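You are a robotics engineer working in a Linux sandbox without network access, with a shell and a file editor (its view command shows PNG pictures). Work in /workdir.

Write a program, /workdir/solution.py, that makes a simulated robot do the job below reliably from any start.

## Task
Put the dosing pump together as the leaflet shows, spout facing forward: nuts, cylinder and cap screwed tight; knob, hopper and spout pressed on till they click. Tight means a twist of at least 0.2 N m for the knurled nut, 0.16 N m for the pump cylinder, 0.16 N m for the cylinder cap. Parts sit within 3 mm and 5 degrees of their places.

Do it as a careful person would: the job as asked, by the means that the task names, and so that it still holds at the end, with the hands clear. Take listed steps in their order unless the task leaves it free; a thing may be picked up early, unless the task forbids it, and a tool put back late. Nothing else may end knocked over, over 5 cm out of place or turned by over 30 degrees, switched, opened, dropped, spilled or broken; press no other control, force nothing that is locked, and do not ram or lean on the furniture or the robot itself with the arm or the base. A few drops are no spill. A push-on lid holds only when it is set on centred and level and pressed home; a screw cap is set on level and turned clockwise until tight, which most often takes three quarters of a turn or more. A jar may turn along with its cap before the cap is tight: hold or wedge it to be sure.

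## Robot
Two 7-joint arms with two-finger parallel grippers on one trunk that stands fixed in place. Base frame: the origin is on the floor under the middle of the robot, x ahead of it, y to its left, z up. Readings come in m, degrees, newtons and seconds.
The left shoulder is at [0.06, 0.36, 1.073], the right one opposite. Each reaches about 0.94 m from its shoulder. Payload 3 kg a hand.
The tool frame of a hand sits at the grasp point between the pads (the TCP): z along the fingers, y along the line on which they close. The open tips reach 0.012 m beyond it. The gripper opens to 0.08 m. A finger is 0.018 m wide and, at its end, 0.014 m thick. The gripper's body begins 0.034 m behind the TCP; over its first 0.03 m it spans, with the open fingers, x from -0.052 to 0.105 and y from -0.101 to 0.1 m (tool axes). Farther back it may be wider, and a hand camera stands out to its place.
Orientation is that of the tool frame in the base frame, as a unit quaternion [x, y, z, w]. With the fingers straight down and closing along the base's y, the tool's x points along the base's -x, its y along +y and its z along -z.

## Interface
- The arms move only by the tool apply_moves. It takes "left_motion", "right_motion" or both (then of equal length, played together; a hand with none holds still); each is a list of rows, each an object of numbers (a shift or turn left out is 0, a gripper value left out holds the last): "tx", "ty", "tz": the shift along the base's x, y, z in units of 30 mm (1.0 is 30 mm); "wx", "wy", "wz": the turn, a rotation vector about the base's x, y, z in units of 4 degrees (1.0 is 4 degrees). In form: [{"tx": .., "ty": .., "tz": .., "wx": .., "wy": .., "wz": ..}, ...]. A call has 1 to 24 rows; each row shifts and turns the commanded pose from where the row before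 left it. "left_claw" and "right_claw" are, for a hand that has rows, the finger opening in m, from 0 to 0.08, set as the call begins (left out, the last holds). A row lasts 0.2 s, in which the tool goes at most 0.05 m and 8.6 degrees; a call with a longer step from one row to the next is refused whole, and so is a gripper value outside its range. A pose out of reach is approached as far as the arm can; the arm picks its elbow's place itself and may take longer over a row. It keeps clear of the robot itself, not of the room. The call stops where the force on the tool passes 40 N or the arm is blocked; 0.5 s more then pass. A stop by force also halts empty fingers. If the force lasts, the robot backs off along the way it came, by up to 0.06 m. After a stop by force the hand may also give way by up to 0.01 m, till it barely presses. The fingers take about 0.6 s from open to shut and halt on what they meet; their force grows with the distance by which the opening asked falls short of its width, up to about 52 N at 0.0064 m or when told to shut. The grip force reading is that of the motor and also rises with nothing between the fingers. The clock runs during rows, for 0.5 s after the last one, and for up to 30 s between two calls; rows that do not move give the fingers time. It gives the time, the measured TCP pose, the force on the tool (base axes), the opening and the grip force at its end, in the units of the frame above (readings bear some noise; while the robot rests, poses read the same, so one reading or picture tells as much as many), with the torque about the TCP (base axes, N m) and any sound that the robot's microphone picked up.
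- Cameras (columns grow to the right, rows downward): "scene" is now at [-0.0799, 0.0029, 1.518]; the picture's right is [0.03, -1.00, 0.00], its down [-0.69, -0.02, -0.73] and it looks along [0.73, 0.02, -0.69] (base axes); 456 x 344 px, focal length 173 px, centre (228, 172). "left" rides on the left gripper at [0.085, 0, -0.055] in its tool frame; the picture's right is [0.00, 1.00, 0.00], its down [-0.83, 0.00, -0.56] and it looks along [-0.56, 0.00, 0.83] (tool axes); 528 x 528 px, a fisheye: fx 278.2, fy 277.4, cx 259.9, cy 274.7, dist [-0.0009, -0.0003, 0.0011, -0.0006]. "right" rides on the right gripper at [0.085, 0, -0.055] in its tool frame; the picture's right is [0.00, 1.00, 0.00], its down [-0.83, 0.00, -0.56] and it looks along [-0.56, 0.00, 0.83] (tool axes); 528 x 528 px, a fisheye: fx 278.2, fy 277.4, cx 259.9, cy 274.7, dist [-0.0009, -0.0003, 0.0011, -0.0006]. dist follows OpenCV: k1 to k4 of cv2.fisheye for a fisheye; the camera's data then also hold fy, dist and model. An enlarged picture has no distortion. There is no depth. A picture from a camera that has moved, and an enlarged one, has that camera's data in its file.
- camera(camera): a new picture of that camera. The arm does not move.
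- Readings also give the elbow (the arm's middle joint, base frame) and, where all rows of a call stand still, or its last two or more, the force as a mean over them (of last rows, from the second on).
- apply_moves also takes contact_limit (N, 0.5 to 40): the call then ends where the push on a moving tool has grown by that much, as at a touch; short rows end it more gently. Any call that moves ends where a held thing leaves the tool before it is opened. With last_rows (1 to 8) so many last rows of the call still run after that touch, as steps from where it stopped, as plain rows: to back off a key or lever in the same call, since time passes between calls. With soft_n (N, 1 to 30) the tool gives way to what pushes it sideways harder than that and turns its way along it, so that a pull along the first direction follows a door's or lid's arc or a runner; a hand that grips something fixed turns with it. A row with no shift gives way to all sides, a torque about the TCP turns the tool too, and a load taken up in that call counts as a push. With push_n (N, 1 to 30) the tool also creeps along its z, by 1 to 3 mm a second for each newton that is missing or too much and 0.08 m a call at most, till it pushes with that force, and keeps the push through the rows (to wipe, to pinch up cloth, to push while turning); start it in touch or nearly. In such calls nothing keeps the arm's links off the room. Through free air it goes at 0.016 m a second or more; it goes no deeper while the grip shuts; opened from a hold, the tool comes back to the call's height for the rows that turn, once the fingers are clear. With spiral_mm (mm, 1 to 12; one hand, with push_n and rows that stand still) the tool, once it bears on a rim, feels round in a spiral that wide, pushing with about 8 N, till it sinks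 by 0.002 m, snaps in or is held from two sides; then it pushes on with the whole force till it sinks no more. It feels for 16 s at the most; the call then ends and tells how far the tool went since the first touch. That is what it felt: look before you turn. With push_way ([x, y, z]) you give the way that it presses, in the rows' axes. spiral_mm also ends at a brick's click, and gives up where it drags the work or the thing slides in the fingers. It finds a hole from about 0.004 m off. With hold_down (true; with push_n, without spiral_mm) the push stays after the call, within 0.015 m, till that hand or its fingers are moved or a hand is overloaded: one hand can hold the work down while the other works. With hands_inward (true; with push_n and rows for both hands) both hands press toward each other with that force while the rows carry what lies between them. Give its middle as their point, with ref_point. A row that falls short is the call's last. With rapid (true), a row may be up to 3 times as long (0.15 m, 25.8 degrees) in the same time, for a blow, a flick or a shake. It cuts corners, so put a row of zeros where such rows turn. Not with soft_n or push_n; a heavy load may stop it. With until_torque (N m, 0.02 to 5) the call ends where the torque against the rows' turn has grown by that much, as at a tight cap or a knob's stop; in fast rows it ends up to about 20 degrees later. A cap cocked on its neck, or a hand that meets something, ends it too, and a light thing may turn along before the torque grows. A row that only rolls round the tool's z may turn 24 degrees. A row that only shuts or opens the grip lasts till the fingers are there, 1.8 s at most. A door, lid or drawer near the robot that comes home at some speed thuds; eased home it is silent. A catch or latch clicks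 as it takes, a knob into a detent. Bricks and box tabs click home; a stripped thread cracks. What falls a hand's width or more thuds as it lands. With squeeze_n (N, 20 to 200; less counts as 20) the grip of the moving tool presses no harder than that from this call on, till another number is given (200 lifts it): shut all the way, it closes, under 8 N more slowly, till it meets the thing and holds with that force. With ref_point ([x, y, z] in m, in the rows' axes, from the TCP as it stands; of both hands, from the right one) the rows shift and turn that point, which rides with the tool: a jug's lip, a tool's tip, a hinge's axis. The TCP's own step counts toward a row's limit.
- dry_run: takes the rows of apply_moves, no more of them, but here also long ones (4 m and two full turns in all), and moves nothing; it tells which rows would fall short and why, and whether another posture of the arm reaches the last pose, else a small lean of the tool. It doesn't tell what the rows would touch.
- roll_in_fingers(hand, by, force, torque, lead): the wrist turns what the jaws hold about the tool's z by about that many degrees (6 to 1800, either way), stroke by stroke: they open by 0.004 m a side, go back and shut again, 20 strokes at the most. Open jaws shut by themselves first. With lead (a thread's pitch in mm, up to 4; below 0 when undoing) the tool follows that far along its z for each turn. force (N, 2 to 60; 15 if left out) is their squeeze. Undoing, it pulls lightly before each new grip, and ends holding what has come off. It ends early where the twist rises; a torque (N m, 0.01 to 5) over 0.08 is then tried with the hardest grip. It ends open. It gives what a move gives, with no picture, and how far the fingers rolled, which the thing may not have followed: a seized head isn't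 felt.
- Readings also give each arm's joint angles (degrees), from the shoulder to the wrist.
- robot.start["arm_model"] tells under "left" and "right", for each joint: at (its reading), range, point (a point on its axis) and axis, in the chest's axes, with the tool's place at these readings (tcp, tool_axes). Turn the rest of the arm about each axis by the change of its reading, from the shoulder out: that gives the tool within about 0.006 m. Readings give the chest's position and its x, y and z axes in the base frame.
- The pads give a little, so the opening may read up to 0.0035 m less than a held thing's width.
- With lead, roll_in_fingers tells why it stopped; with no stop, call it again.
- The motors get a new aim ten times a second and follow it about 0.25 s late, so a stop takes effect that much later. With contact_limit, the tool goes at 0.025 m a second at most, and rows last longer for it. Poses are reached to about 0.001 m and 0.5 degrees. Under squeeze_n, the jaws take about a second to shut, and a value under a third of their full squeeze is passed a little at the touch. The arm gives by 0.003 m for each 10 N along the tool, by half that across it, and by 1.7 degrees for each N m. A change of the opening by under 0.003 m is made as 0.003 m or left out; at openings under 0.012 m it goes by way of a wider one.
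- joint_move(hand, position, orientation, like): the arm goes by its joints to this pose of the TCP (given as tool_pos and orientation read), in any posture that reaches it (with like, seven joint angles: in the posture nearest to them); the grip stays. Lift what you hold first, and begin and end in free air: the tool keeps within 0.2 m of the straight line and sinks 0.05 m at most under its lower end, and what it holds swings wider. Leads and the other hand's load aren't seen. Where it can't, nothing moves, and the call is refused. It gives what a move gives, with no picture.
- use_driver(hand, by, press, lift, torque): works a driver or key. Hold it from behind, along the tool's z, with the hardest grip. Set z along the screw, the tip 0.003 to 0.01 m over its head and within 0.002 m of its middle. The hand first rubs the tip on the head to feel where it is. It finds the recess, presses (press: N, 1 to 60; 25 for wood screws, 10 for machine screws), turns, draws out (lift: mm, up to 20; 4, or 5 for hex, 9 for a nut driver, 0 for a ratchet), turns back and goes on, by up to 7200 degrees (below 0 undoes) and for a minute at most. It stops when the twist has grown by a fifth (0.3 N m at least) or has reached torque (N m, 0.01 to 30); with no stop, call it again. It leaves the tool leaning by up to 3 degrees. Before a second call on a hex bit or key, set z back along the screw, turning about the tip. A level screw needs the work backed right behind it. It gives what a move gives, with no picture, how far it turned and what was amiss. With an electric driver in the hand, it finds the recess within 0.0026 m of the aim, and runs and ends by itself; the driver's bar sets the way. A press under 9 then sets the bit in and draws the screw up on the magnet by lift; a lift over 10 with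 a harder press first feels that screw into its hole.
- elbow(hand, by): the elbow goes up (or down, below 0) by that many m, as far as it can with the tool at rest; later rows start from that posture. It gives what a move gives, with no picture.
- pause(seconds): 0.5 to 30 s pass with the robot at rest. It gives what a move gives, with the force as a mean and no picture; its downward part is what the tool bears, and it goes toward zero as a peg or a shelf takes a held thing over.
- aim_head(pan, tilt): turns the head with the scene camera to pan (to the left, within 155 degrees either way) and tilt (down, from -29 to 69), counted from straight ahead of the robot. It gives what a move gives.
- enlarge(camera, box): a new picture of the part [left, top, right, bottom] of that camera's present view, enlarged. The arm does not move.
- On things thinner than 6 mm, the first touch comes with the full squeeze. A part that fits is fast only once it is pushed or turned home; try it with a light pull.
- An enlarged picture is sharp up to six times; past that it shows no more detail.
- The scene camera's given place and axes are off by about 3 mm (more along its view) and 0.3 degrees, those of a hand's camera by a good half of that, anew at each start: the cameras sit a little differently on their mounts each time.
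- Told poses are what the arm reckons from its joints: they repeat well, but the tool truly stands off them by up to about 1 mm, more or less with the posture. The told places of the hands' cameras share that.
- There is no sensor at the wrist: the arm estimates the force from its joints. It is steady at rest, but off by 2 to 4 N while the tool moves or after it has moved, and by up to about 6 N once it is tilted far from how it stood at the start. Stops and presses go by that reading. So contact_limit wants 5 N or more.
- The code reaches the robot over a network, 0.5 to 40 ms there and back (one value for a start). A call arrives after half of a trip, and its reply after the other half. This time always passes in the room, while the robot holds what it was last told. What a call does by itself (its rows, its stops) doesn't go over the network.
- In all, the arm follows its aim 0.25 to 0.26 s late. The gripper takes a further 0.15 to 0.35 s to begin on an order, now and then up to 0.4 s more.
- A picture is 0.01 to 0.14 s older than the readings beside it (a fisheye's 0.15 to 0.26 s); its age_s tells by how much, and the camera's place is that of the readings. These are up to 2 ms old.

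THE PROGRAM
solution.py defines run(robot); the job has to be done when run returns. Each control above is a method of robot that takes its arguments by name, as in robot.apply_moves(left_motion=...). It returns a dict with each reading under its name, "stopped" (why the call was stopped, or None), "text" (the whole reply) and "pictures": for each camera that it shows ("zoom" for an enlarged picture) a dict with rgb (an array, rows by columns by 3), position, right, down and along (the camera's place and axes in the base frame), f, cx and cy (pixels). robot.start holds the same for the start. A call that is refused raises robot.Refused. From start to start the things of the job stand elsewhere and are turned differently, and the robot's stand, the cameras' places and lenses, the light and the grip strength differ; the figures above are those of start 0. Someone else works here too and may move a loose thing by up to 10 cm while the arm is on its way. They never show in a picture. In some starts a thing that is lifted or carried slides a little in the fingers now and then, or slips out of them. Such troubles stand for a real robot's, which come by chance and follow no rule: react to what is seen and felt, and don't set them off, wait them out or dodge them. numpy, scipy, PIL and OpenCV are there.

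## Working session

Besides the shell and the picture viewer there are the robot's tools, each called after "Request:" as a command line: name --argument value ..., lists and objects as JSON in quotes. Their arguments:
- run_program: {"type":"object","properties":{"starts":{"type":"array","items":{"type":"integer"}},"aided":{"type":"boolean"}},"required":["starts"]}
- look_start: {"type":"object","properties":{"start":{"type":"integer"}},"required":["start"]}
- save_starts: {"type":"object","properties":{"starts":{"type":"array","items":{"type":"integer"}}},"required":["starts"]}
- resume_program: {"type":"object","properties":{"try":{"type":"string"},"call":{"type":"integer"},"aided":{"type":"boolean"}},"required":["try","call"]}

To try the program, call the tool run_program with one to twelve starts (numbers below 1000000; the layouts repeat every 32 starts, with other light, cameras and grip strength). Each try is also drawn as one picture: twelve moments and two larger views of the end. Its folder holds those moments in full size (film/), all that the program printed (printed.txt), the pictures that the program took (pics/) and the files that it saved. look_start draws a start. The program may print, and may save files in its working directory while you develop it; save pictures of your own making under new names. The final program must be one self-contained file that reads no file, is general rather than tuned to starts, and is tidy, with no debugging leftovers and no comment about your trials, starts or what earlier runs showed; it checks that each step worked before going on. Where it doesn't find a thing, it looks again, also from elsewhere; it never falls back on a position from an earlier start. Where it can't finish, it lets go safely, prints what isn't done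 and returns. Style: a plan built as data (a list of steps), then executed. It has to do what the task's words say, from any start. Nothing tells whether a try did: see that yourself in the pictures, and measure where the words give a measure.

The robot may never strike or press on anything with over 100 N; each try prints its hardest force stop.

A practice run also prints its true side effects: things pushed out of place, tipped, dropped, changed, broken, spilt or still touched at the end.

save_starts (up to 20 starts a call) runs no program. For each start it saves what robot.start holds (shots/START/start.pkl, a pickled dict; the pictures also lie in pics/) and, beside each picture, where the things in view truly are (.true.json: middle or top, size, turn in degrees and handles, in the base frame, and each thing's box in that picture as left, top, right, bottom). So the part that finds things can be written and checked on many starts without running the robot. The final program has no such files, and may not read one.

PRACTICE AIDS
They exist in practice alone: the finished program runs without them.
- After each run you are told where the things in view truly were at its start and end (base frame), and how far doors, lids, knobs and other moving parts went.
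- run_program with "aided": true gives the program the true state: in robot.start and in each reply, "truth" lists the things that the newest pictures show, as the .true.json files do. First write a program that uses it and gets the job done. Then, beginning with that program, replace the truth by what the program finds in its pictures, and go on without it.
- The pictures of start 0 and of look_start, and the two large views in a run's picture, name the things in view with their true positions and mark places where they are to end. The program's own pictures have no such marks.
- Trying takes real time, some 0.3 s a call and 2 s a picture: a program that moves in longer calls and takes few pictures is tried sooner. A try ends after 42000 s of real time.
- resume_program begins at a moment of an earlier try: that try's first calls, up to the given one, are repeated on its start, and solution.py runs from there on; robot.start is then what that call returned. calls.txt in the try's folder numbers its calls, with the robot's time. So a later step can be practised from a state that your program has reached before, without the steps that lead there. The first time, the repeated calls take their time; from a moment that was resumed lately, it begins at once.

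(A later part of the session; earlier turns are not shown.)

```bash
cd /workdir; sed -n 1,420p dev/p3_job.py
```

```text
# ---------------------------------------------------------------- the parts and the bench

@dataclass(frozen=True)
class Grip:
    """How a kind of part is held, in mm, N and degrees."""
    height: float        # of the TCP over the part's foot
    width: float         # what the jaws read on it
    squeeze: float
    leans: tuple
    ways: tuple = (0,)   # the tool's yaws on the part
    shift: float = 0.0   # of the TCP from the part's axis, along the way
    spare: float = 10.5  # by how much the fingers may stay short of it
    waists: tuple = ()   # the heights at which a tall part is taken when it lies
    shifts: tuple = ()   # further shifts, for a part that has come to lie in a tight spot

    def holds(self):
        """The tool's poses in the part's frame."""
        return [frame(turn("z", way) @ (self.shift, 0, self.height) * MM, pointing(way, lean) @ turn("z", flip))
                for way in self.ways for lean in self.leans for flip in (0, 180)]


FLAT, LOW, TALL = (0, -10, 10), (0, 10, 20), (0, 10, 20, 30, 40)
ALONG = (-85, -45, 45, 85)
GRIPS = {
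    "block": Grip(24, 48, 200, FLAT, shifts=ALONG),
    "gasket": Grip(3, 47.4, 20, (0,), shifts=ALONG),
    "cover": Grip(20, 48, 200, FLAT, shifts=ALONG),
    "hopper": Grip(84, 54.6, 30, TALL, waists=(22, 74)),
    "knob": Grip(16, 24.7, 30, LOW),
    "spout": Grip(48.5, 18.5, 40, LOW, (45, 135), 5.5, waists=(18,)),
    "seat": Grip(22, 23, 30, LOW),
    "piston": Grip(85, 9.3, 30, TALL, waists=(32, 60)),
    "cylinder": Grip(68, 33.4, 30, TALL, waists=(24, 50)),
    "cap": Grip(17, 41, 30, LOW),
    "nut": Grip(16, 27, 30, LOW),
    "ball": Grip(18.5, 14.6, 20, (0,), spare=1, shifts=(4.5,)),
}
# Where the gasket's sides can't be got at, one finger dips into a port's hole and the other takes its end.
PINCH, PINCHED_AT = Grip(14, 39.3, 20, (25, 35), (-90, 90), spare=2.5), 87.5
PAIRED = ("seat", "ball", "nut")
# The rests that parts have in their trays: offset along the part, length, breadth and height (mm).
RESTS = {
    "ball": [(0, 24, 24, 5)],
    "spout": [(0, 24, 24, 10)],
    "hopper": [(0, 28, 28, 10)],
    "piston": [(0, 37, 37, 8)],
    "cylinder": [(0, 37, 37, 8)],
    "gasket": [(u, 10, 36, 12) for u in (-75, -25, 25, 75)],
}
MEETING = (0.62, 0.0, 1.06)  # where one hand holds a part up for the other
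LAYING = 18  # the cost of setting a part down so that it has to be taken up once more
STUD_STAGES = (74, 62)  # heights (mm) just under the studs' tips and under the step where their threads end


@dataclass(eq=False)
class Part:
    kind: str
    pose: np.ndarray
    fast: bool = False     # it has clicked home
    stray: bool = False    # it has left its place in the tray, and may rest in any posture
    doubted: bool = False  # its pose is only a guess
    holder: Hand = None    # the hand that holds it up for the other

    @property
    def model(self):
        return MODELS[self.kind]

    @property
    def fallen(self):
        return tilt_of(self.pose) > 32

    @property
    def lying(self):
        return self.fallen and bool(GRIPS[self.kind].waists)

    def style(self, hold):
        return PINCH if self.model.length and abs(hold[0, 1]) > 0.7 else GRIPS[self.kind]

    def width(self, hold):
        """What the jaws read on it when it is held so."""
        if self.lying:
            return 2 * self.model.shapes[0].radius_near(hold[2, 3], 8 * MM) - 0.7 * MM
        return self.style(hold).width * MM

    def opening(self, hold):
        """How wide the jaws are on the way to this hold."""
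        skew = np.arcsin(abs(hold[2, 1]))
        margin = 12 if self.stray and not self.holder else 16 if self.model.length else 21
        return self.width(hold) / np.cos(skew) + (18 * np.tan(skew) + margin) * MM

    def grip(self, hold):
        """Its pose in the tool's frame after the jaws have shut: it slides to their middle and, if round, turns."""
        held = inverse(hold)
        if not self.model.length:
            axis = held[:3, 2]
            held = frame(rotation=Rotation.align_vectors([axis * (1, 0, 1)], [axis])[0].as_matrix()) @ held
        if self.style(hold) is not PINCH:
            held[1, 3] = 0
        return held

    def spine(self):
        half = max(self.model.length / 2 - self.model.breadth, 0) / MM
        return lattice(np.linspace(-half, half, 1 + int(half / 10)), 0, 0)

    def core(self, levels):
        """Points in its own frame, on so many levels from its top down, that it keeps within its breadth of."""
        spine = lattice(0, (0, -20, -40), 0) if self.model.nozzle else self.spine()
        return (spine + UP * np.linspace(self.model.height, 0, levels)[:, None, None]).reshape(-1, 3)

    def hull(self):
        return (self.core(2)[:, None] + circle(8) * self.model.breadth).reshape(-1, 3)

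    def posts(self, base=np.eye(4)):
        """Upright posts that cover it: rows of x, y, radius and top."""
        pose, breadth = base @ self.pose, self.model.breadth
        slope = np.hypot(*pose[:2, 2])
        if self.model.length and slope > 0.07:
            face = lattice(np.linspace(-103, 103, 27), np.linspace(-19, 19, 5), self.model.height / MM)
            return [(x, y, 5 * MM, z) for x, y, z in moved(pose, face)]
        core = self.core(1 + int(self.model.height * slope / (10 * MM)) + self.fallen)
        radii = [self.model.shapes[0].radius_near(z, 6 * MM) if self.fallen and self.model.coat else breadth
                 for z in core[:, 2]]
        return [(x, y, radius, z + slope * radius) for (x, y, z), radius in zip(moved(pose, core), radii)]

    def holds(self):
        """The tool's poses, in its frame, in which it could be taken, in sets that hold it alike."""
        grip = GRIPS[self.kind]
        if self.model.length or not self.fallen:
            turns = np.array([upright((0, 0, 0), yaw) for yaw in np.arange(0, 360, self.model.period or 15)])
            leans = TALL if self.stray and not self.holder and not self.model.length else grip.leans
            holds = [hold for shift in (grip.shift, *grip.shifts * self.stray)
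                     for hold in replace(grip, leans=leans, shift=shift).holds()]
            if self.kind == "gasket" and self.stray:
                holds += [frame((PINCHED_AT * MM, 0, 0)) @ hold for hold in PINCH.holds()]
            elif self.model.length and abs(self.pose[2, 1]) > 0.05:
                plumb = frame(rotation=turn("x", -np.degrees(np.arctan2(*self.pose[2, 1:3]))))
                holds += [plumb @ raised(hold, -abs(self.pose[2, 1]) * self.model.breadth) for hold in holds]
            return [turns @ hold for hold in holds]
        bearing, back = yaw_of(self.pose[:, 2:]), inverse(self.pose)
        if self.lying:
            return [np.array([back @ frame(moved(self.pose, UP * waist * MM),
                                           pointing(bearing + flip + side * skew, lean))
                              for side in (-1, 1)])
                    for waist in grip.waists for flip in (0, 180)
                    for lean in range(-40, 31, 10) for skew in (0, 15, 30, 45)]
        level = back @ frame(place_of(self.pose), turn("ZY", (bearing, tilt_of(self.pose))))
        turns = np.array([level @ upright((0, 0, 0), yaw) for yaw in range(0, 360, 15)])
        grips = [replace(grip, leans=[*range(0, 51, 10), *range(55, 121, 5)]),
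                 replace(grip, leans=range(125, 181, 5), height=self.model.height / MM - grip.height)]
        return [turns @ hold for each in grips for hold in each.holds()]


@dataclass
class Load:
    part: Part
    grip: np.ndarray  # the part's pose in the tool's frame
    width: float
    goal: np.ndarray = None  # its pose at home, in the stand's frame, if it is to be mounted
    tries: int = 0


def flat(place):
    return complex(place[0], place[1])


def outside(pose, points, length=MODELS["tray"].length, breadth=2 * MODELS["tray"].breadth):
    """How far points of the table, given as complex numbers, lie outside a rectangle, such as a tray."""
    local = (points - flat(place_of(pose))) / flat(pose[:, 0])
    return np.maximum(np.abs(local.real) - length / 2, np.abs(local.imag) - breadth / 2)


def around(place, reach):
    return np.array([(place[0] - reach, place[0] + reach), (place[1] - reach, place[1] + reach)])


def group(shapes, paint=()):
    """Shapes that are fitted as one; they lie within the room of the finished pump."""
    return Model(shapes, paint, 0.0, 0.19, 0.06, 0.24)


class Bench:
    """What is known of the things on the table, and how the hands look for them."""

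    def __init__(self, robot):
        self.hands = self.left, self.right = Hand(robot, "left", self), Hand(robot, "right", self)
        self.busy = None
        self.stand = None
        self.stand_moved = False
        self.loose = []
        self.fitted = []  # with their poses in the stand's frame
        self.last_seen = {}
        self.snags = []  # the tool's poses at the setbacks of the present step
        self.trays = {}
        self.terraces = []  # low rectangles, each over those before it: pose, length, breadth and top
        self.front, self.back = 0.57, 1.0  # where the table begins, and where the leaflet may begin

    def site(self, u, height):
        return self.stand @ frame((u * MM, 0, height * MM))

    def posts(self, without=None):
        posts = [post for part in self.loose if part is not without for post in part.posts()]
        posts += [post for part in self.loose if part.holder and part is not without for post in part.holder.posts()]
        if self.stand is not None:
            posts += [post for part in self.fitted if part is not without for post in part.posts(self.stand)]
            posts += [(x, y, 4 * MM, z) for x, y, z in moved(self.stand, lattice((-STUD, STUD), 0, 79))]
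        return np.array(posts).reshape(-1, 4)

    def assembly(self, without=None):
        parts = [Placed(part.model, part.pose) for part in self.fitted if part is not without]
        return group([MODELS["stand"]] + parts, MODELS["stand"].paint)

    def in_tray(self, place, inset=0.0):
        return any(outside(tray, flat(place)) < -inset for tray in self.trays.values())

    def covered(self, ground, spots, without=None):
        """The heights of the ground at points of the table, with the stand's plate and the flat parts on it."""
        flats = [(part.model, part.pose) for part in self.loose if not (part.doubted or part.fallen or part is without)]
        if self.stand is not None:
            flats += [(MODELS["stand"], self.stand)] + [(part.model, self.stand @ part.pose) for part in self.fitted]
        for model, pose in flats:
            if model.length:
                face = pose @ frame(UP * model.face)
                top = face[2, 3] - ((spots - flat(place_of(face))) * flat(face[:, 2]).conjugate()).real / face[2, 2]
                inside = outside(face, spots, model.length, 2 * model.breadth) < MM
                ground = np.maximum(ground, top * inside)
        return ground

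    def headroom(self, points, without=None):
        """How far each set of points keeps above the table, the leaflet, the trays and all that is flat."""
        spots = points[..., 0] + 1j * points[..., 1]
        ground = TABLE + 1.8 * np.maximum(spots.real - self.back, 0) * (np.abs(spots.imag) < 0.33)
        for pose, length, breadth, top in self.terraces:
            ground[outside(pose, spots, length, breadth) < 0] = top
        return (points[..., 2] - self.covered(ground, spots, without)).min(-1)

    def floor(self, place):
        """The height on which a loose part lies there."""
        return float(self.covered(TRAY if self.in_tray(place) else TABLE, flat(place)))

    # ---- sharing the room

    def use(self, hand):
        """Gives the room over the table to this hand."""
        for other in self.hands:
            if other is not hand and not other.parked and not any(part.holder is other for part in self.loose):
                other.park()
        self.busy = hand
        return hand

    def free_hand(self, spot):
        return self.use(min(self.hands,
                            key=lambda hand: apart(hand.shoulder, spot) + bool(hand.load) - 0.1 * (hand is self.busy)))

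    def lookouts(self, near):
        """Brings a camera over this spot first and then over all the others; after that, again from the side."""
        others = [(x, y) for x in (0.66, 0.84) for y in (-0.45, -0.2, 0.05, 0.3, 0.55)]
        for swing in (0, 90):
            for spot in [near[:2]] + sorted(others, key=lambda spot: apart(spot, near)):
                hand = self.free_hand(spot)
                rotation = pointing(-swing * hand.sign)
                way = spot + 0.04 * rotation[:2, 0] - hand.shoulder[:2]
                way *= min(1.0, 0.76 / np.linalg.norm(way))
                hand.travel(frame((*hand.shoulder[:2] + way, 1.01), rotation), claw=0.08)
                yield hand, around(spot, 0.17)

    # ---- finding

    def note_tray(self, side, picture):
        area = around((0.75, picture.eye[1]), 0.18)
        seen = max((fit([picture], MODELS["tray"], guess @ upright((0, 0, 0), yaw))
                    for guess in upright_guesses(picture, MODELS["tray"], area, TABLE, np.arange(0, 180, 3.0), 3)
                    for yaw in (0, -1.5, 1.5)), key=lambda seen: seen.support * seen.colour ** 2, default=best([]))
        if seen.score < 0.15:
            raise Setback("no tray is in view")
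        self.trays[side] = seen.pose
        self.terraces += [(seen.pose, 281 * MM, 241 * MM, TABLE + 11 * MM), (seen.pose, 264 * MM, 224 * MM, TRAY)]
        return seen.pose

    def note_rests(self, tray):
        for part in self.loose:
            if outside(tray, flat(place_of(part.pose))) < 0:
                pose = part.pose if part.model.length else frame(place_of(part.pose), tray[:3, :3])
                self.terraces += [(pose @ frame((u * MM, 0, 0)), length * MM, breadth * MM, TRAY + height * MM)
                                  for u, length, breadth, height in RESTS.get(part.kind, ())]

    def note_front(self, picture):
        xs = np.arange(0.45, 0.65, 3 * MM)
        plan, shown = picture.plan(xs, picture.eye[1] + np.arange(-0.2, 0.2, 5 * MM), TABLE)
        on_table = (likeness(plan, "table") * shown).mean(1)
        self.front = xs[np.argmax(on_table[4:] - on_table[:-4]) + 2]

    def missing(self, kind):
        known = self.loose + self.fitted + [hand.load.part for hand in self.hands if hand.load]
        return (2 if kind in PAIRED else 1) - sum(part.kind == kind for part in known)

    def tiles(self, hand, area, models, margin):
        """Pictures that show these models anywhere in the area, each with its share of the area."""
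        area[0] = np.clip(area[0], self.front, self.back + 0.1)
        if models[0].length:
            return [(hand.view(), area)]
        heights = np.array([TABLE, TRAY + max(model.height for model in models)]) / MM
        halves = [[(low, (low + high) / 2), ((low + high) / 2, high)] for low, high in area]
        tiles = [np.array([xs, ys]) for xs in halves[0] for ys in halves[1]]
        return [(hand.closeup(lattice(*(tile + (-margin, margin)) / MM, heights)), tile) for tile in tiles]

    def note_parts(self, hand, kinds, tray):
        """Notes the parts of these kinds that stand in a tray."""
        tiles = self.tiles(hand, around(place_of(tray), 0.14), [MODELS[kind] for kind in kinds], 20 * MM)
        for kind in kinds:
            floor = (lambda _: TRAY + 12 * MM) if kind == "gasket" else self.floor
            sightings = [seen for picture, tile in tiles for seen in detect(picture, MODELS[kind], tile, floor)]
            for seen in sorted(sightings, key=lambda seen: -seen.score - 0.25 * self.in_tray(seen.pose[:, 3], 20 * MM)):
                face, posts = moved(seen.pose, UP * MODELS[kind].face), self.posts()
                clear = gaps(np.linspace(face, tiles[0][0].eye, 60), posts[posts[:, 3] > face[2] - 6 * MM]) > 3 * MM
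                if seen.score > 0.3 and clear and self.missing(kind):
                    self.loose.append(Part(kind, seen.pose))

    def screens(self, place, reach, without=None):
        """The known things within reach of a place, as shapes that may hide others."""
        things = [Placed(part.model, part.pose) for part in self.loose if part is not without]
        things += [] if self.stand is None else [Placed(self.assembly(), self.stand)]
        return [thing for thing in things if apart(place_of(thing.pose), place) < reach + thing.shape.size]

    def detect_unknown(self, pictures, model, area, count):
        """Sightings of a model in any posture within the area, in the room that the known things leave free."""
        screens, posts = self.screens(area.mean(1), (np.ptp(area, axis=1).max() + model.size) / 2), self.posts()
        return detect_stray([picture.behind(screens) for picture in pictures], model, area, self.floor,
                            lambda pose: gaps(middle_of(model, pose)[None], posts) > 0, count)

    def suspects(self, kind):
        """What looks like a part of this kind from each of the lookouts."""
        model = MODELS[kind]
        for hand, area in self.lookouts(self.last_seen.get(kind, (0.76, 0.35 if model.length else -0.25))):
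            sightings = [seen for picture, tile in self.tiles(hand, area, [model], model.size / 2 + 10 * MM)
                         for seen in self.detect_unknown([picture], model, tile, 2) if seen.proves(model, 0.4)]
            for _ in range(3):
                if sightings:
                    pose = best(sightings, "merit").pose
                    sightings = [seen for seen in sightings
                                 if apart(*map(partial(middle_of, model), (seen.pose, pose))) > 15 * MM]
                    yield Part(kind, pose, doubted=True)

    def examine(self, part):
        """Looks at a doubted part from two sides, and either measures it or forgets it."""
        model, middle = part.model, middle_of(part.model, part.pose)
        hand, top = self.free_hand(middle), np.r_[middle[:2], self.floor(middle) + model.height + model.length / 3]
        poses = np.array([hand.within_reach(frame(top + over * MM * UP, pointing(yaw)))
                          for over in (45, 85, 130) for yaw in range(0, 360, 15)])
        costs = hand.drawbacks(poses, 0.08, self.posts(part), middle) + poses[:, 2, 3] / (30 * MM)
        pictures = []
        for _ in range(2):
            pose = poses[np.argmin(costs + np.abs(hand.roll(poses) - hand.wrist) / 150)]
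            hand.travel(pose, claw=0.08)
            pictures.append(hand.closeup(middle + circle(8) * (model.size / 2 + 35 * MM)))
            costs += 3 * (1 + poses[:, :3, 0] @ pose[:3, 0]) ** 2
        self.loose.remove(part)
        seen = best(self.detect_unknown(pictures, model, around(middle, 30 * MM), 3), "merit")
        if seen.proves(model):
            plumb = tilt_of(seen.pose) < (1.5 if model.length else 5)
            self.loose.insert(0, Part(part.kind, erected(model, seen.pose) if plumb else seen.pose, stray=True))
            self.back = max(self.back, model.box(seen.pose, 0)[:, 0].max())

    def find(self, kind):
        """A loose part of this kind. Doubts are cleared first, and while one is missing the table is searched."""
        for part in [part for part in self.loose if part.doubted]:
            self.last_seen[part.kind] = middle_of(part.model, part.pose)
            self.examine(part)
        suspects = self.suspects(kind)
        while self.missing(kind):
            suspect = next(suspects, None)
            if suspect is None:
                raise Lost(f"a {kind} is nowhere to be seen")
            self.loose.append(suspect)
            self.examine(suspect)
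        return next(part for part in self.loose if part.kind == kind)

    def lose(self, kind, pose):
        """Notes that a part has gone from this pose, and may have fallen."""
        middle = middle_of(MODELS[kind], pose)
        below = resting(MODELS[kind], np.r_[middle[:2], self.floor(middle)], levelled(pose)[:3, :3])
        self.loose.insert(0, Part(kind, below, doubted=True))

    def fit_stand(self, picture, guess, without=None):
        """Fits the stand with what is on it, from a few turns of the guess."""
        model, spread = self.assembly(without), (5 * MM, 5 * MM, 0.3 * MM, 0.02, 0.02, 2)
        return max((fit([picture], model, guess @ upright((0, 0, 0), yaw), spread, 6 * MM) for yaw in (0, -1.6, 1.6)),
                   key=lambda seen: seen.support)

    def find_stand(self):
        known = [] if self.stand is None else [self.stand]
        for hand, area in self.lookouts(place_of(known[0]) if known else (0.75, 0.06)):
            picture = hand.view()
            poses = known + upright_guesses(picture, MODELS["stand"], area, TABLE, np.arange(0, 360, 4.0), 3)
            seen = best(self.fit_stand(picture, pose) for pose in poses)
            if seen.score > 0.35:
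                self.stand, self.stand_moved = upright((*seen.pose[:2, 3], TABLE), yaw_of(seen.pose)), False
                return
        raise Setback("the stand is nowhere to be seen")

    # ---- measuring from close by

    def measure_loose(self, hand, part):
        """Measures a part from over it."""
        model, before, limits = part.model, part.pose, (8 * MM, 14)
        picture, middle = hand.closeup(model.box(before, 20 * MM)), middle_of(model, before)
        if part.holder:
            tool, limits = part.holder.pose, (18 * MM, 60)
            picture = picture.behind([Placed(Gripper(part.holder.width), tool)])
            poses = [tool @ twist((slid * MM, 0, 0, 0, swung, 0)) @ inverse(tool) @ before
                     for slid in (0, -6, 6) for swung in (0, -9, 9)]
            spread = (4 * MM, MM, 3 * MM, 0.5, 5, 0.5)
            seen = best((fit([picture], model.all_over(), pose, spread, 3 * MM, tool) for pose in poses), "merit")
            seen, found = aim_nozzle(picture, model, seen, 45), seen.proves(model, 0.4)
        elif part.stray:
            seen = fit([picture.behind(self.screens(middle, model.size / 2, part))], model.all_over(), before,
                       (2 * MM, 2 * MM, 0.2 * MM, 0.2, 0.2, 1), 3 * MM, frame(middle))
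            found = seen.proves(model, 0.4) or seen.support > 0.5
        else:
```

```bash
cd /workdir; sed -n 420,820p dev/p3_job.py
```

```text
        else:
            yaws = yaw_of(before) + np.arange(-12, 13, 4)
            seen = best(detect(picture, model, around(middle, 20 * MM), lambda _: before[2, 3], yaws, 2)
                        + [fit([picture], model, before)])
            seen.pose[2, 3], found = before[2, 3], seen.score > 0.33
        pose = turned_like(model, seen.pose, before)
        changes = apart(middle, middle_of(model, pose)), np.linalg.norm(difference(before, pose)[1])
        if not found or np.greater(changes, limits).any():
            raise Setback(f"the {part.kind} is not where it was")
        part.pose = pose

    @staticmethod
    def measure_load(hand):
        """Measures how the part sits in the fingers, where it may have slid or swung."""
        model, guess = hand.load.part.model, hand.pose @ hand.load.grip
        picture = hand.closeup(model.box(guess, 12 * MM))
        tilt = 2.5 if hand.load.part.stray else max(0.3, model.height / (80 * MM))
        if model.length:
            spread = (3 * MM, 0.5 * MM, 3 * MM, 0.3, 3, 0.5)
            changes = [(0, 0, z * MM, 0, swing, 0) for z in (0, -4, -8) for swing in (0, -3, 3)]
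        else:
            spread = (2 * MM, 2 * MM, 0.05 * MM, tilt, tilt, 3 if model.period else 1e-3)
            changes = [(0, 0, z * MM, 0, 0, 0) for z in (0, 2, 3, 4, *range(-2, -11, -1))]

        def merit(seen):
            shift = (place_of(seen.pose) - place_of(guess)) / MM
            return seen.support - 0.08 * np.hypot(*shift[:2]) - (0.05 if model.length else 0.15) * (abs(shift[2]) > 1.5)

        seen = max((fit([picture], model, guess @ twist(change), spread, 2 * MM) for change in changes), key=merit)
        if seen.support < 0.25:
            raise Setback(f"the {hand.load.part.kind} can't be made out in the fingers")
        if model.squat and not hand.load.part.stray:  # what was measured at the pick is as sure as this fit
            seen.pose[:2, 3] = (seen.pose[:2, 3] + guess[:2, 3]) / 2
        hand.load.grip = inverse(hand.pose) @ seen.pose

    def measure_stand(self, hand, points, without=None):
        """Measures the stand, with what is on it, by the edges near these points; gives the picture."""
        picture = hand.closeup(points)
        if hand.load:
            picture.screens.append(Placed(hand.load.part.model, hand.pose @ hand.load.grip))
        if without:
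            picture.screens.append(Placed(without.model, self.stand @ without.pose))
        seen = self.fit_stand(picture, self.stand, without)
        if seen.support < 0.33:
            self.stand_moved = True
            raise Setback("the stand is not where it was")
        self.stand = upright((*seen.pose[:2, 3], TABLE), yaw_of(seen.pose))
        return picture

    def inspect(self, hand, part):
        """Where a part truly sits on the stand, from over it; None if it isn't there."""
        self.measure_stand(hand, part.model.box(self.stand @ part.pose, 18 * MM), without=part)
        model, expected = part.model, self.stand @ part.pose
        picture = hand.closeup(model.box(expected, 18 * MM))
        if part.kind == "ball":
            crown = replace(model, paint=model.paint[:1])
            return expected if colour_agreement(picture, crown, expected) > 0.15 else None
        picture.screens.append(Placed(self.assembly(part), self.stand))
        spread = (MM, MM, 3 * MM, 1, 3 if model.length else 1, 3 if model.period else 1e-3)
        changes = [(0, 0, z * MM, 0, swing, 0) for z in (0, 4, 8, 13, 19, 26)
                   for swing in ((0, -3, 3) if model.length and z else (0,))]
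        seen = max((fit([picture], model, expected @ twist(change), spread, 3 * MM) for change in changes),
                   key=lambda seen: seen.support - 0.05 * apart(place_of(seen.pose), place_of(expected)) / MM)
        seen = aim_nozzle(picture, model, seen)
        return seen.pose if seen.support > (0.45 if seen.colour > 0.3 else 0.6) else None

    # ---- after a setback

    def recover(self):
        """Frees the working hand, notes where a load that it has lost may be, and finds the stand if need be."""
        hand = self.busy
        if hand:
            self.snags.append(hand.pose)
            cramped = hand.cramped
            if hand.load:
                self.check_load(hand)
            if not hand.load:
                hand.move(claw=hand.width + 12 * MM, still=1, firmly=True)
            hand.move(hand.within_reach(raised(hand.pose, 30 * MM)), contact_limit=20, still=2)
            if cramped or hand.cramped:
                hand.untangle()
            hand.resume_aim()
        for part in [part for part in self.loose if part.holder]:
            hand = self.use(part.holder)
            self.loose.remove(part)
            hand.load = Load(Part(part.kind, part.pose, stray=True), inverse(hand.pose) @ part.pose, hand.width)
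            hand.travel(frame(MEETING, pointing(heading(hand.aim))))
        if self.stand_moved:
            self.find_stand()
        self.use(next((hand for hand in self.hands if hand.load), self.busy))

    def check_load(self, hand):
        """Feels whether the hand still holds its load, and as before."""
        load, pose = hand.load, hand.pose @ hand.load.grip
        hand.move(claw=0, still=10, firmly=True)
        if hand.width < 4 * MM:
            hand.load = None
            if load.goal is not None and alike(pose, self.stand @ load.goal, 30 * MM, 20):
                self.fitted.append(Part(load.part.kind, load.goal))
            else:
                self.lose(load.part.kind, pose)
        elif abs(hand.width - load.width) > 3 * MM:
            load.goal = None


# ---------------------------------------------------------------- taking parts up and setting them down

def shortfall(bench, part, holds):
    """How far the fingers have to stay back from these holds to keep clear of the ground."""
    tips = np.vstack([finger_points(width)[:12] for width in (part.opening(holds[0]), part.width(holds[0]))])
    poses, back = part.pose @ holds, np.zeros(len(holds))
    for _ in range(2):
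        lacking = (0 if part.model.length else 1.2 * MM) - bench.headroom(carried(drawn_back(poses, back), tips), part)
        back += np.maximum(lacking, 0) / np.maximum(-poses[:, 2, 2], 0.3)
    return back


def off_centre(hold):
    return np.hypot(*hold[:2, 3])


def skewed(hold):
    return abs(hold[2, 1]) > 0.1


def erecting_lean(grip):
    """The tool's lean at which a part that is held so stands upright."""
    return np.degrees(np.arctan2(-grip[0, 2], -grip[2, 2]))


def cost_of_taking(bench, hand, part, holds, posts):
    poses, opening, back = part.pose @ holds, part.opening(holds[0]), shortfall(bench, part, holds)
    posts = np.vstack([posts, part.holder.posts()]) if part.holder else posts
    cost = hand.drawbacks(drawn_back(poses, back), opening, posts, moved(part.pose, UP * part.model.face))
    if part.holder:
        cost += 3 * np.abs(poses[:, :3, 1] @ part.holder.pose[:3, 1])
    if part.lying:
        gripper = carried(drawn_back(holds, back), np.vstack([BODY_POINTS, finger_points(opening)]))
        cost += sum(3 * crowding(shape.gaps(gripper), 5 * MM)
                    for shape in part.model.shapes if isinstance(shape, Lathe))
    return (cost + (back / (7 * MM)) ** 2 + lack(-back, -part.style(holds[0]).spare * MM, 0.4 * MM)
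            + (holds[:, 2, 1] / 0.22) ** 2 + (off_centre(holds[0]) / (25 * MM)) ** 2 + lack(-opening, -0.08, MM)
            + np.abs(hand.roll(poses) - hand.wrist) / 200)


def pick_up(bench, hand, part, hold):
    """Takes a part up, or out of the other hand; if that fails, its pose is in doubt."""
    grip, width, opening = part.style(hold), part.width(hold), part.opening(hold)
    over = 110 if part.model.length else 60 if part.fallen else 45
    bench.use(hand).travel(raised(part.pose @ hold, over * MM), claw=opening)
    part.doubted = True
    bench.measure_loose(hand, part)
    grasp = drawn_back(part.pose @ hold, shortfall(bench, part, hold[None])[0])
    near = frame(15 * MM * (UP - grasp[2, 1] * grasp[:3, 1])) @ grasp
    hand.move(raised(near, (30 if part.stray else 15) * MM))
    hand.feel(near, grasp)
    if (place_of(part.pose @ hold) - place_of(hand.pose)) @ grasp[:3, 2] > (grip.spare + 2.5) * MM:
        raise Setback(f"the fingers met something on the way to the {part.kind}")
    hand.close_on(width, grip.squeeze, opening - width - 6 * MM if part.lying or skewed(hold) else 2.5 * MM)
    bench.loose.remove(part)
    hold, askew = inverse(part.pose) @ hand.pose, hand.width > width + 3 * MM
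    hand.load = Load(part, inverse(hold) if askew else part.grip(hold), hand.width)
    if part.holder:
        part.holder.move(claw=part.holder.width + 16 * MM, still=2)
        part.holder.move(drawn_back(part.holder.aim, 70 * MM), firmly=True)
        bench.use(hand)
    hand.rise(20 * MM, stride=10 * MM)


def cost_of_offering(part, grip):
    """The cost of holding a lying part up for the other hand, which has to keep clear of this one."""
    if not part.lying or not 45 < erecting_lean(grip) < 115:
        return np.inf
    body = moved(inverse(grip), BODY_POINTS)
    top = body[np.hypot(body[:, 0], body[:, 1]) < 0.11, 2].max()
    return 2 + crowding((GRIPS[part.kind].height + 34) * MM - top, 12 * MM)


def offer(bench, hand):
    """Holds the hand's load upright, from the side, where the other hand can take it."""
    kind, grip = hand.load.part.kind, hand.load.grip
    for lean in (0, erecting_lean(grip)):  # leaning on the way there could flip the wrist over
        hand.travel(frame(MEETING, pointing(-95 * hand.sign, lean)))
    hand.load = bench.busy = None
    bench.loose.insert(0, Part(kind, hand.pose @ grip, stray=True, holder=hand))


def free_spots(bench, hand, part):
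    """The roomiest flat places in and between the trays that the hand reaches, with a cost for each."""
    cell, (right, left) = 5 * MM, sorted(tray[1, 3] for tray in bench.trays.values())
    xs, ys = np.arange(bench.front, bench.back, cell), np.arange(right - 0.18, left + 0.18, cell)
    grid = np.stack(np.broadcast_arrays(xs[:, None], ys[None, :], 0.0), -1)
    ground, spots = -bench.headroom(grid[:, :, None]), grid[..., 0] + 1j * grid[..., 1]
    in_tray = np.min([outside(tray, spots) for tray in bench.trays.values()], 0) < 0
    free = (ground < TRAY + MM) & (in_tray | ((right < ys) & (ys < left)))
    for x, y, radius, _ in bench.posts(part):
        free &= np.abs(spots - complex(x, y)) > radius + 8 * MM
    cells = cv2.distanceTransform(np.pad(free, 1).astype(np.uint8), cv2.DIST_L2, 5)[1:-1, 1:-1]
    room = cell * cells - part.model.breadth
    cost = (lack(room, 30 * MM, 12 * MM) + lack(room, 8 * MM, MM) + 1.0 * ~in_tray - room / (50 * MM)
            + lack(-np.abs(spots - flat(hand.shoulder)), -0.68, 35 * MM)
            + ~in_tray * lack(xs - bench.front, 0.1, 0.02)[:, None])
    found = []
    for _ in range(16 if part.model.length else 6):
        index = np.unravel_index(np.argmin(cost), cost.shape)
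        found.append((grid[index] + UP * ground[index], cost[index]))
        cost[np.abs(spots - spots[index]) < 40 * MM] = np.inf
    return found


def way_down(bench, hand, part, grip, spots):
    """The cost and the tool's pose of the best way to let go of a part that is held so.

    It is to stand; where the hand can't lean far enough for that, it is laid with its top toward the arm."""
    model, posts, width = part.model, bench.posts(part), part.width(inverse(grip)) + 10 * MM
    places = np.array([upright(place, yaw) for place, _ in spots for yaw in range(0, 360, 15)])
    fixed = np.repeat([cost for _, cost in spots], 24)
    options, askew = [(np.inf, None)], model.coat and abs(grip[1, 2]) > 0.15
    for lying in (0, -90, 90) if model.coat else (0,):
        for slant in (0, -8, 8, -16, 16, -24, 24) if model.squat and model.coat else (0,):
            lean = wrapped(erecting_lean(grip) + lying + slant)
            if not -56 < lean < 46 or abs(lean) > abs(lean - slant) or (askew and not lying):
                continue
            poses = places @ resting(model, np.zeros(3), pointing(0, lean) @ grip[:3, :3])
            tools = poses @ inverse(grip)
            drop = np.max([0 * fixed, 8 * MM - bench.headroom(carried(tools, BODY_POINTS)),
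                           MM - bench.headroom(carried(tools, finger_points(width)))], 0)
            tools[:, 2, 3] += drop
            hull = carried(poses, part.hull())
            cost = (fixed + hand.drawbacks(tools, width, posts) + (slant / 11) ** 2 + abs(lean) / 40
                    + (drop / (5 * MM if model.squat or model.length or lying else 1.5 * MM)) ** 2
                    + lack(gaps(hull, posts), 22 * MM, 4 * MM)
                    + lack(hand.reach_to_spare(drawn_back(tools, 20 * MM)), 8 * MM, 3 * MM))
            if lying:
                top = poses[:, 0, 2] + 1j * poses[:, 1, 2]
                cost += LAYING + (np.angle(top / flat(hand.shoulder - spots[0][0]), deg=True) / 45) ** 2
            elif model.period:
                yaws = np.degrees(np.arctan2(poses[:, 1, 0], poses[:, 0, 0]))
                cost += lack(-np.abs(wrapped(yaws - yaw_of(bench.stand), model.period)), -60,
                             20 if model.length else 100)
                cost += lack(bench.headroom(hull), -MM, 0.5 * MM)
            options.append((cost.min(), tools[np.argmin(cost)]))
    return min(options, key=lambda option: option[0])


def set_down(bench, hand):
    """Lets go of the hand's load on a free spot."""
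    part, grip = hand.load.part, hand.load.grip
    _, goal = way_down(bench, hand, part, grip, free_spots(bench, hand, part))
    if goal is None:
        raise Setback(f"the {part.kind} can't be set down")
    above = raised(frame(place_of(goal), pointing(heading(goal))), 80 * MM)
    bench.use(hand).travel(above)
    hand.travel(raised(goal, 35 * MM))
    hand.feel(raised(goal, -MM), still=1)
    if hand.pose[2, 3] > goal[2, 3] + 15 * MM:
        raise Setback(f"the {part.kind} met something on its way down")
    hand.load = None
    bench.loose.insert(0, Part(part.kind, hand.pose @ grip, doubted=True))
    hand.move(claw=hand.width + 12 * MM, still=1)
    clear = drawn_back(hand.aim, 20 * MM)
    hand.move(clear, raised(clear, 20 * MM + part.model.height), firmly=True)
    hand.travel(raised(frame(place_of(hand.aim), above[:3, :3]), 0))


def best_move(bench, part, may_offer=False):
    """The best way to take a part up and to leave it better: the cost, the hand, its hold and what it then does."""
    posts, picks, options = bench.posts(part), [], [(np.inf, None, None, None)]
    for hand in [hand for hand in bench.hands if hand is not part.holder]:
        spots = free_spots(bench, hand, part)
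        for holds in part.holds():
            poses = part.pose @ holds
            holds = holds[(poses[:, 2, 2] < -0.55) & (hand.reach_to_spare(poses) > 0)]
            if len(holds):
                costs = cost_of_taking(bench, hand, part, holds, posts)
                hold = holds[np.argmin(costs)]
                grip = part.grip(drawn_back(hold, shortfall(bench, part, hold[None])[0]))
                picks.append((costs.min(), hand, hold, grip, spots))
                if may_offer:
                    options.append((costs.min() + cost_of_offering(part, grip), hand, hold, offer))
    for cost, hand, hold, grip, spots in sorted(picks, key=lambda pick: pick[0]):
        if cost + LAYING * part.lying < min(6 * HOPELESS, *(option[0] for option in options)):
            options.append((cost + way_down(bench, hand, part, grip, spots)[0], hand, hold, set_down))
    return min(options, key=lambda option: option[0])


def rearrange(bench, part):
    """Moves a part that can't be mounted from where it lies, or else what is in its way."""
    cost, *way = best_move(bench, part, True)
    options, loose = [(cost, part, *way)], bench.loose
    for other in loose if cost > 1.5 * HOPELESS and not part.holder else ():
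        if other is not part and apart(place_of(other.pose), place_of(part.pose)) < 0.15:
            bench.loose = [each for each in loose if each is not other]
            then, bench.loose = best_move(bench, part, True)[0], loose
            if then < cost - 15:
                first, *way = best_move(bench, other)
                options.append((first + then + 5, other, *way))
    cost, chosen, hand, hold, leave = min(options, key=lambda option: option[0])
    if cost > 8 * HOPELESS:
        part.doubted = True
        raise Setback(f"no hand gets at the {part.kind}")
    pick_up(bench, hand, chosen, hold)
    leave(bench, hand)


# ---------------------------------------------------------------- steps

class Survey:
    """Calibrates the cameras and finds the trays, the parts and the stand."""

    def __str__(self):
        return "finding the parts"

    def do(self, bench):
        for hand, plates in ((bench.right, False), (bench.left, True)):
            bench.use(hand).travel(frame((0.72, 0.39 if plates else -0.22, 1.02), pointing(0)), claw=0.08)
            hand.calibrate()
            view = hand.view()
            bench.note_front(view)
            kinds = [kind for kind in GRIPS if bool(MODELS[kind].length) == plates]
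            tray = bench.note_tray(hand.side, view)
            bench.note_parts(hand, kinds, tray)
            bench.note_rests(tray)
        bench.find_stand()
        corners = [MODELS["stand"].box(bench.stand, 0), MODELS["tray"].box(bench.trays["right"], 0)]
        bench.back = np.max(corners, (0, 1))[0] + 30 * MM


class BringNear:
    """Draws the stand by its studs to where the arms can work on it with the tool upright.

    Points of the table are complex numbers here. A stand that is pulled by one stud trails
    behind it like a cart, with TRAIL for its wheelbase."""
    TRAIL = 0.2
    SIDES = np.array([-1, 1])[:, None, None]
    WAYS = np.exp(1j * np.radians(np.arange(0, 360, 15)))[:, None]
    LENGTHS = np.arange(1, 11) * 0.02
    RIM = np.r_[np.add.outer((-60j, 60j), np.linspace(-120, 120, 13)).ravel(),
                np.add.outer((-120, 120), np.linspace(-40j, 40j, 5)).ravel()] * MM

    def __str__(self):
        return "bringing the stand within reach"

    def room(self, bench, centres, axes):
        """How far the stand keeps from the trays, from parts outside them and from tipping over the table's edge."""
        rim = centres[..., None] + axes[..., None] * self.RIM
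        strays = [post for part in bench.loose if part.pose[2, 3] < TRAY for post in part.posts()]
        return np.min([15 * MM + 3 * (rim.real.min(-1) - bench.front)]
                      + [outside(tray, rim).min(-1) for tray in bench.trays.values()]
                      + [np.abs(rim - flat(post)).min(-1) - post[2] for post in strays], 0)

    @staticmethod
    def awkwardness(bench, cover, centres, axes):
        """The cost of working on the stand there: for reach, for the table's edge, for turning the cover to fit."""
        left, right = bench.hands
        studs = np.max([np.abs(centres + u * MM * axes - flat(right.shoulder)) for u in (-STUD, STUD)], 0)
        rolls = [np.angle(axis / (centre - flat(left.shoulder)), deg=True) + 45
                 for centre, axis in ((centres, axes), (flat(place_of(cover)), flat(cover[:, 0])))]
        return (lack(-studs, -0.775, 5 * MM) + lack(-np.abs(centres - flat(left.shoulder)), -0.77, 5 * MM)
                + lack(centres.real - bench.front, 0.13, 20 * MM)
                + np.min([strain(rolls[0] + flip) + strain(rolls[1] + flip) for flip in (0, 180)], 0).clip(0, 14))

    def pulls(self, bench, centre, axis):
        """Where each pull (by side, way and length) takes the stand, and what it costs."""
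        end = axis * self.SIDES
        angle = np.angle(end / self.WAYS)
        after = self.WAYS * np.exp(2j * np.arctan(np.tan(angle / 2) * np.exp(-self.LENGTHS / self.TRAIL)))
        start = centre + STUD * MM * end
        finish = start + self.WAYS * self.LENGTHS
        centres, axes = finish - STUD * MM * after, after * self.SIDES
        wanted = min(15 * MM, self.room(bench, np.array(centre), np.array(axis)))
        tightest = np.minimum.accumulate(self.room(bench, centres, axes), -1)
        stretch = np.min([np.maximum(np.abs(start - flat(hand.shoulder)), np.abs(finish - flat(hand.shoulder)))
                          for hand in bench.hands], 0)
        cost = (3 + 8 * self.LENGTHS + lack(tightest, wanted, 4 * MM) + lack(-stretch, -0.785, 4 * MM)
                + lack(-np.abs(angle), -1.8, 0.2))
        return np.stack([centres, axes, cost], -1).reshape(-1, 3)

    def best_pull(self, bench, most):
        """The stud and the shift that begin the best way of so many pulls at most; None if the stand may stay."""
        cover = bench.find("cover").pose
        centre, axis = flat(place_of(bench.stand)), flat(bench.stand[:, 0])
        least, choice = self.awkwardness(bench, cover, centre, axis), None
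        ends = self.pulls(bench, centre, axis)
        firsts = np.arange(len(ends))
        for pulls_left in reversed(range(most)):
            costs, awkward = ends[:, 2].real, self.awkwardness(bench, cover, ends[:, 0], ends[:, 1])
            index = np.argmin(costs + awkward)
            if costs[index] + awkward[index] < least:
                least, choice = costs[index] + awkward[index], firsts[index]
            order = [i for i in np.argsort(costs + 0.3 * np.sqrt(awkward))[:20000] if costs[i] + 3 < least]
            if not order or not pulls_left:
                break
            cells = np.round(ends[order, 0] / 0.025) + 1000 * np.round(np.angle(ends[order, 1]) / 0.2)
            order = np.array(order)[np.sort(np.unique(cells, return_index=True)[1])[:150]]
            ends = np.vstack([self.pulls(bench, *ends[i, :2]) + (0, 0, costs[i]) for i in order])
            firsts = np.repeat(firsts[order], len(ends) // len(order))
        if choice is None:
            return None
        side, way, length = np.unravel_index(choice, (2, len(self.WAYS), len(self.LENGTHS)))
        shift = self.WAYS[way, 0] * self.LENGTHS[length]
```

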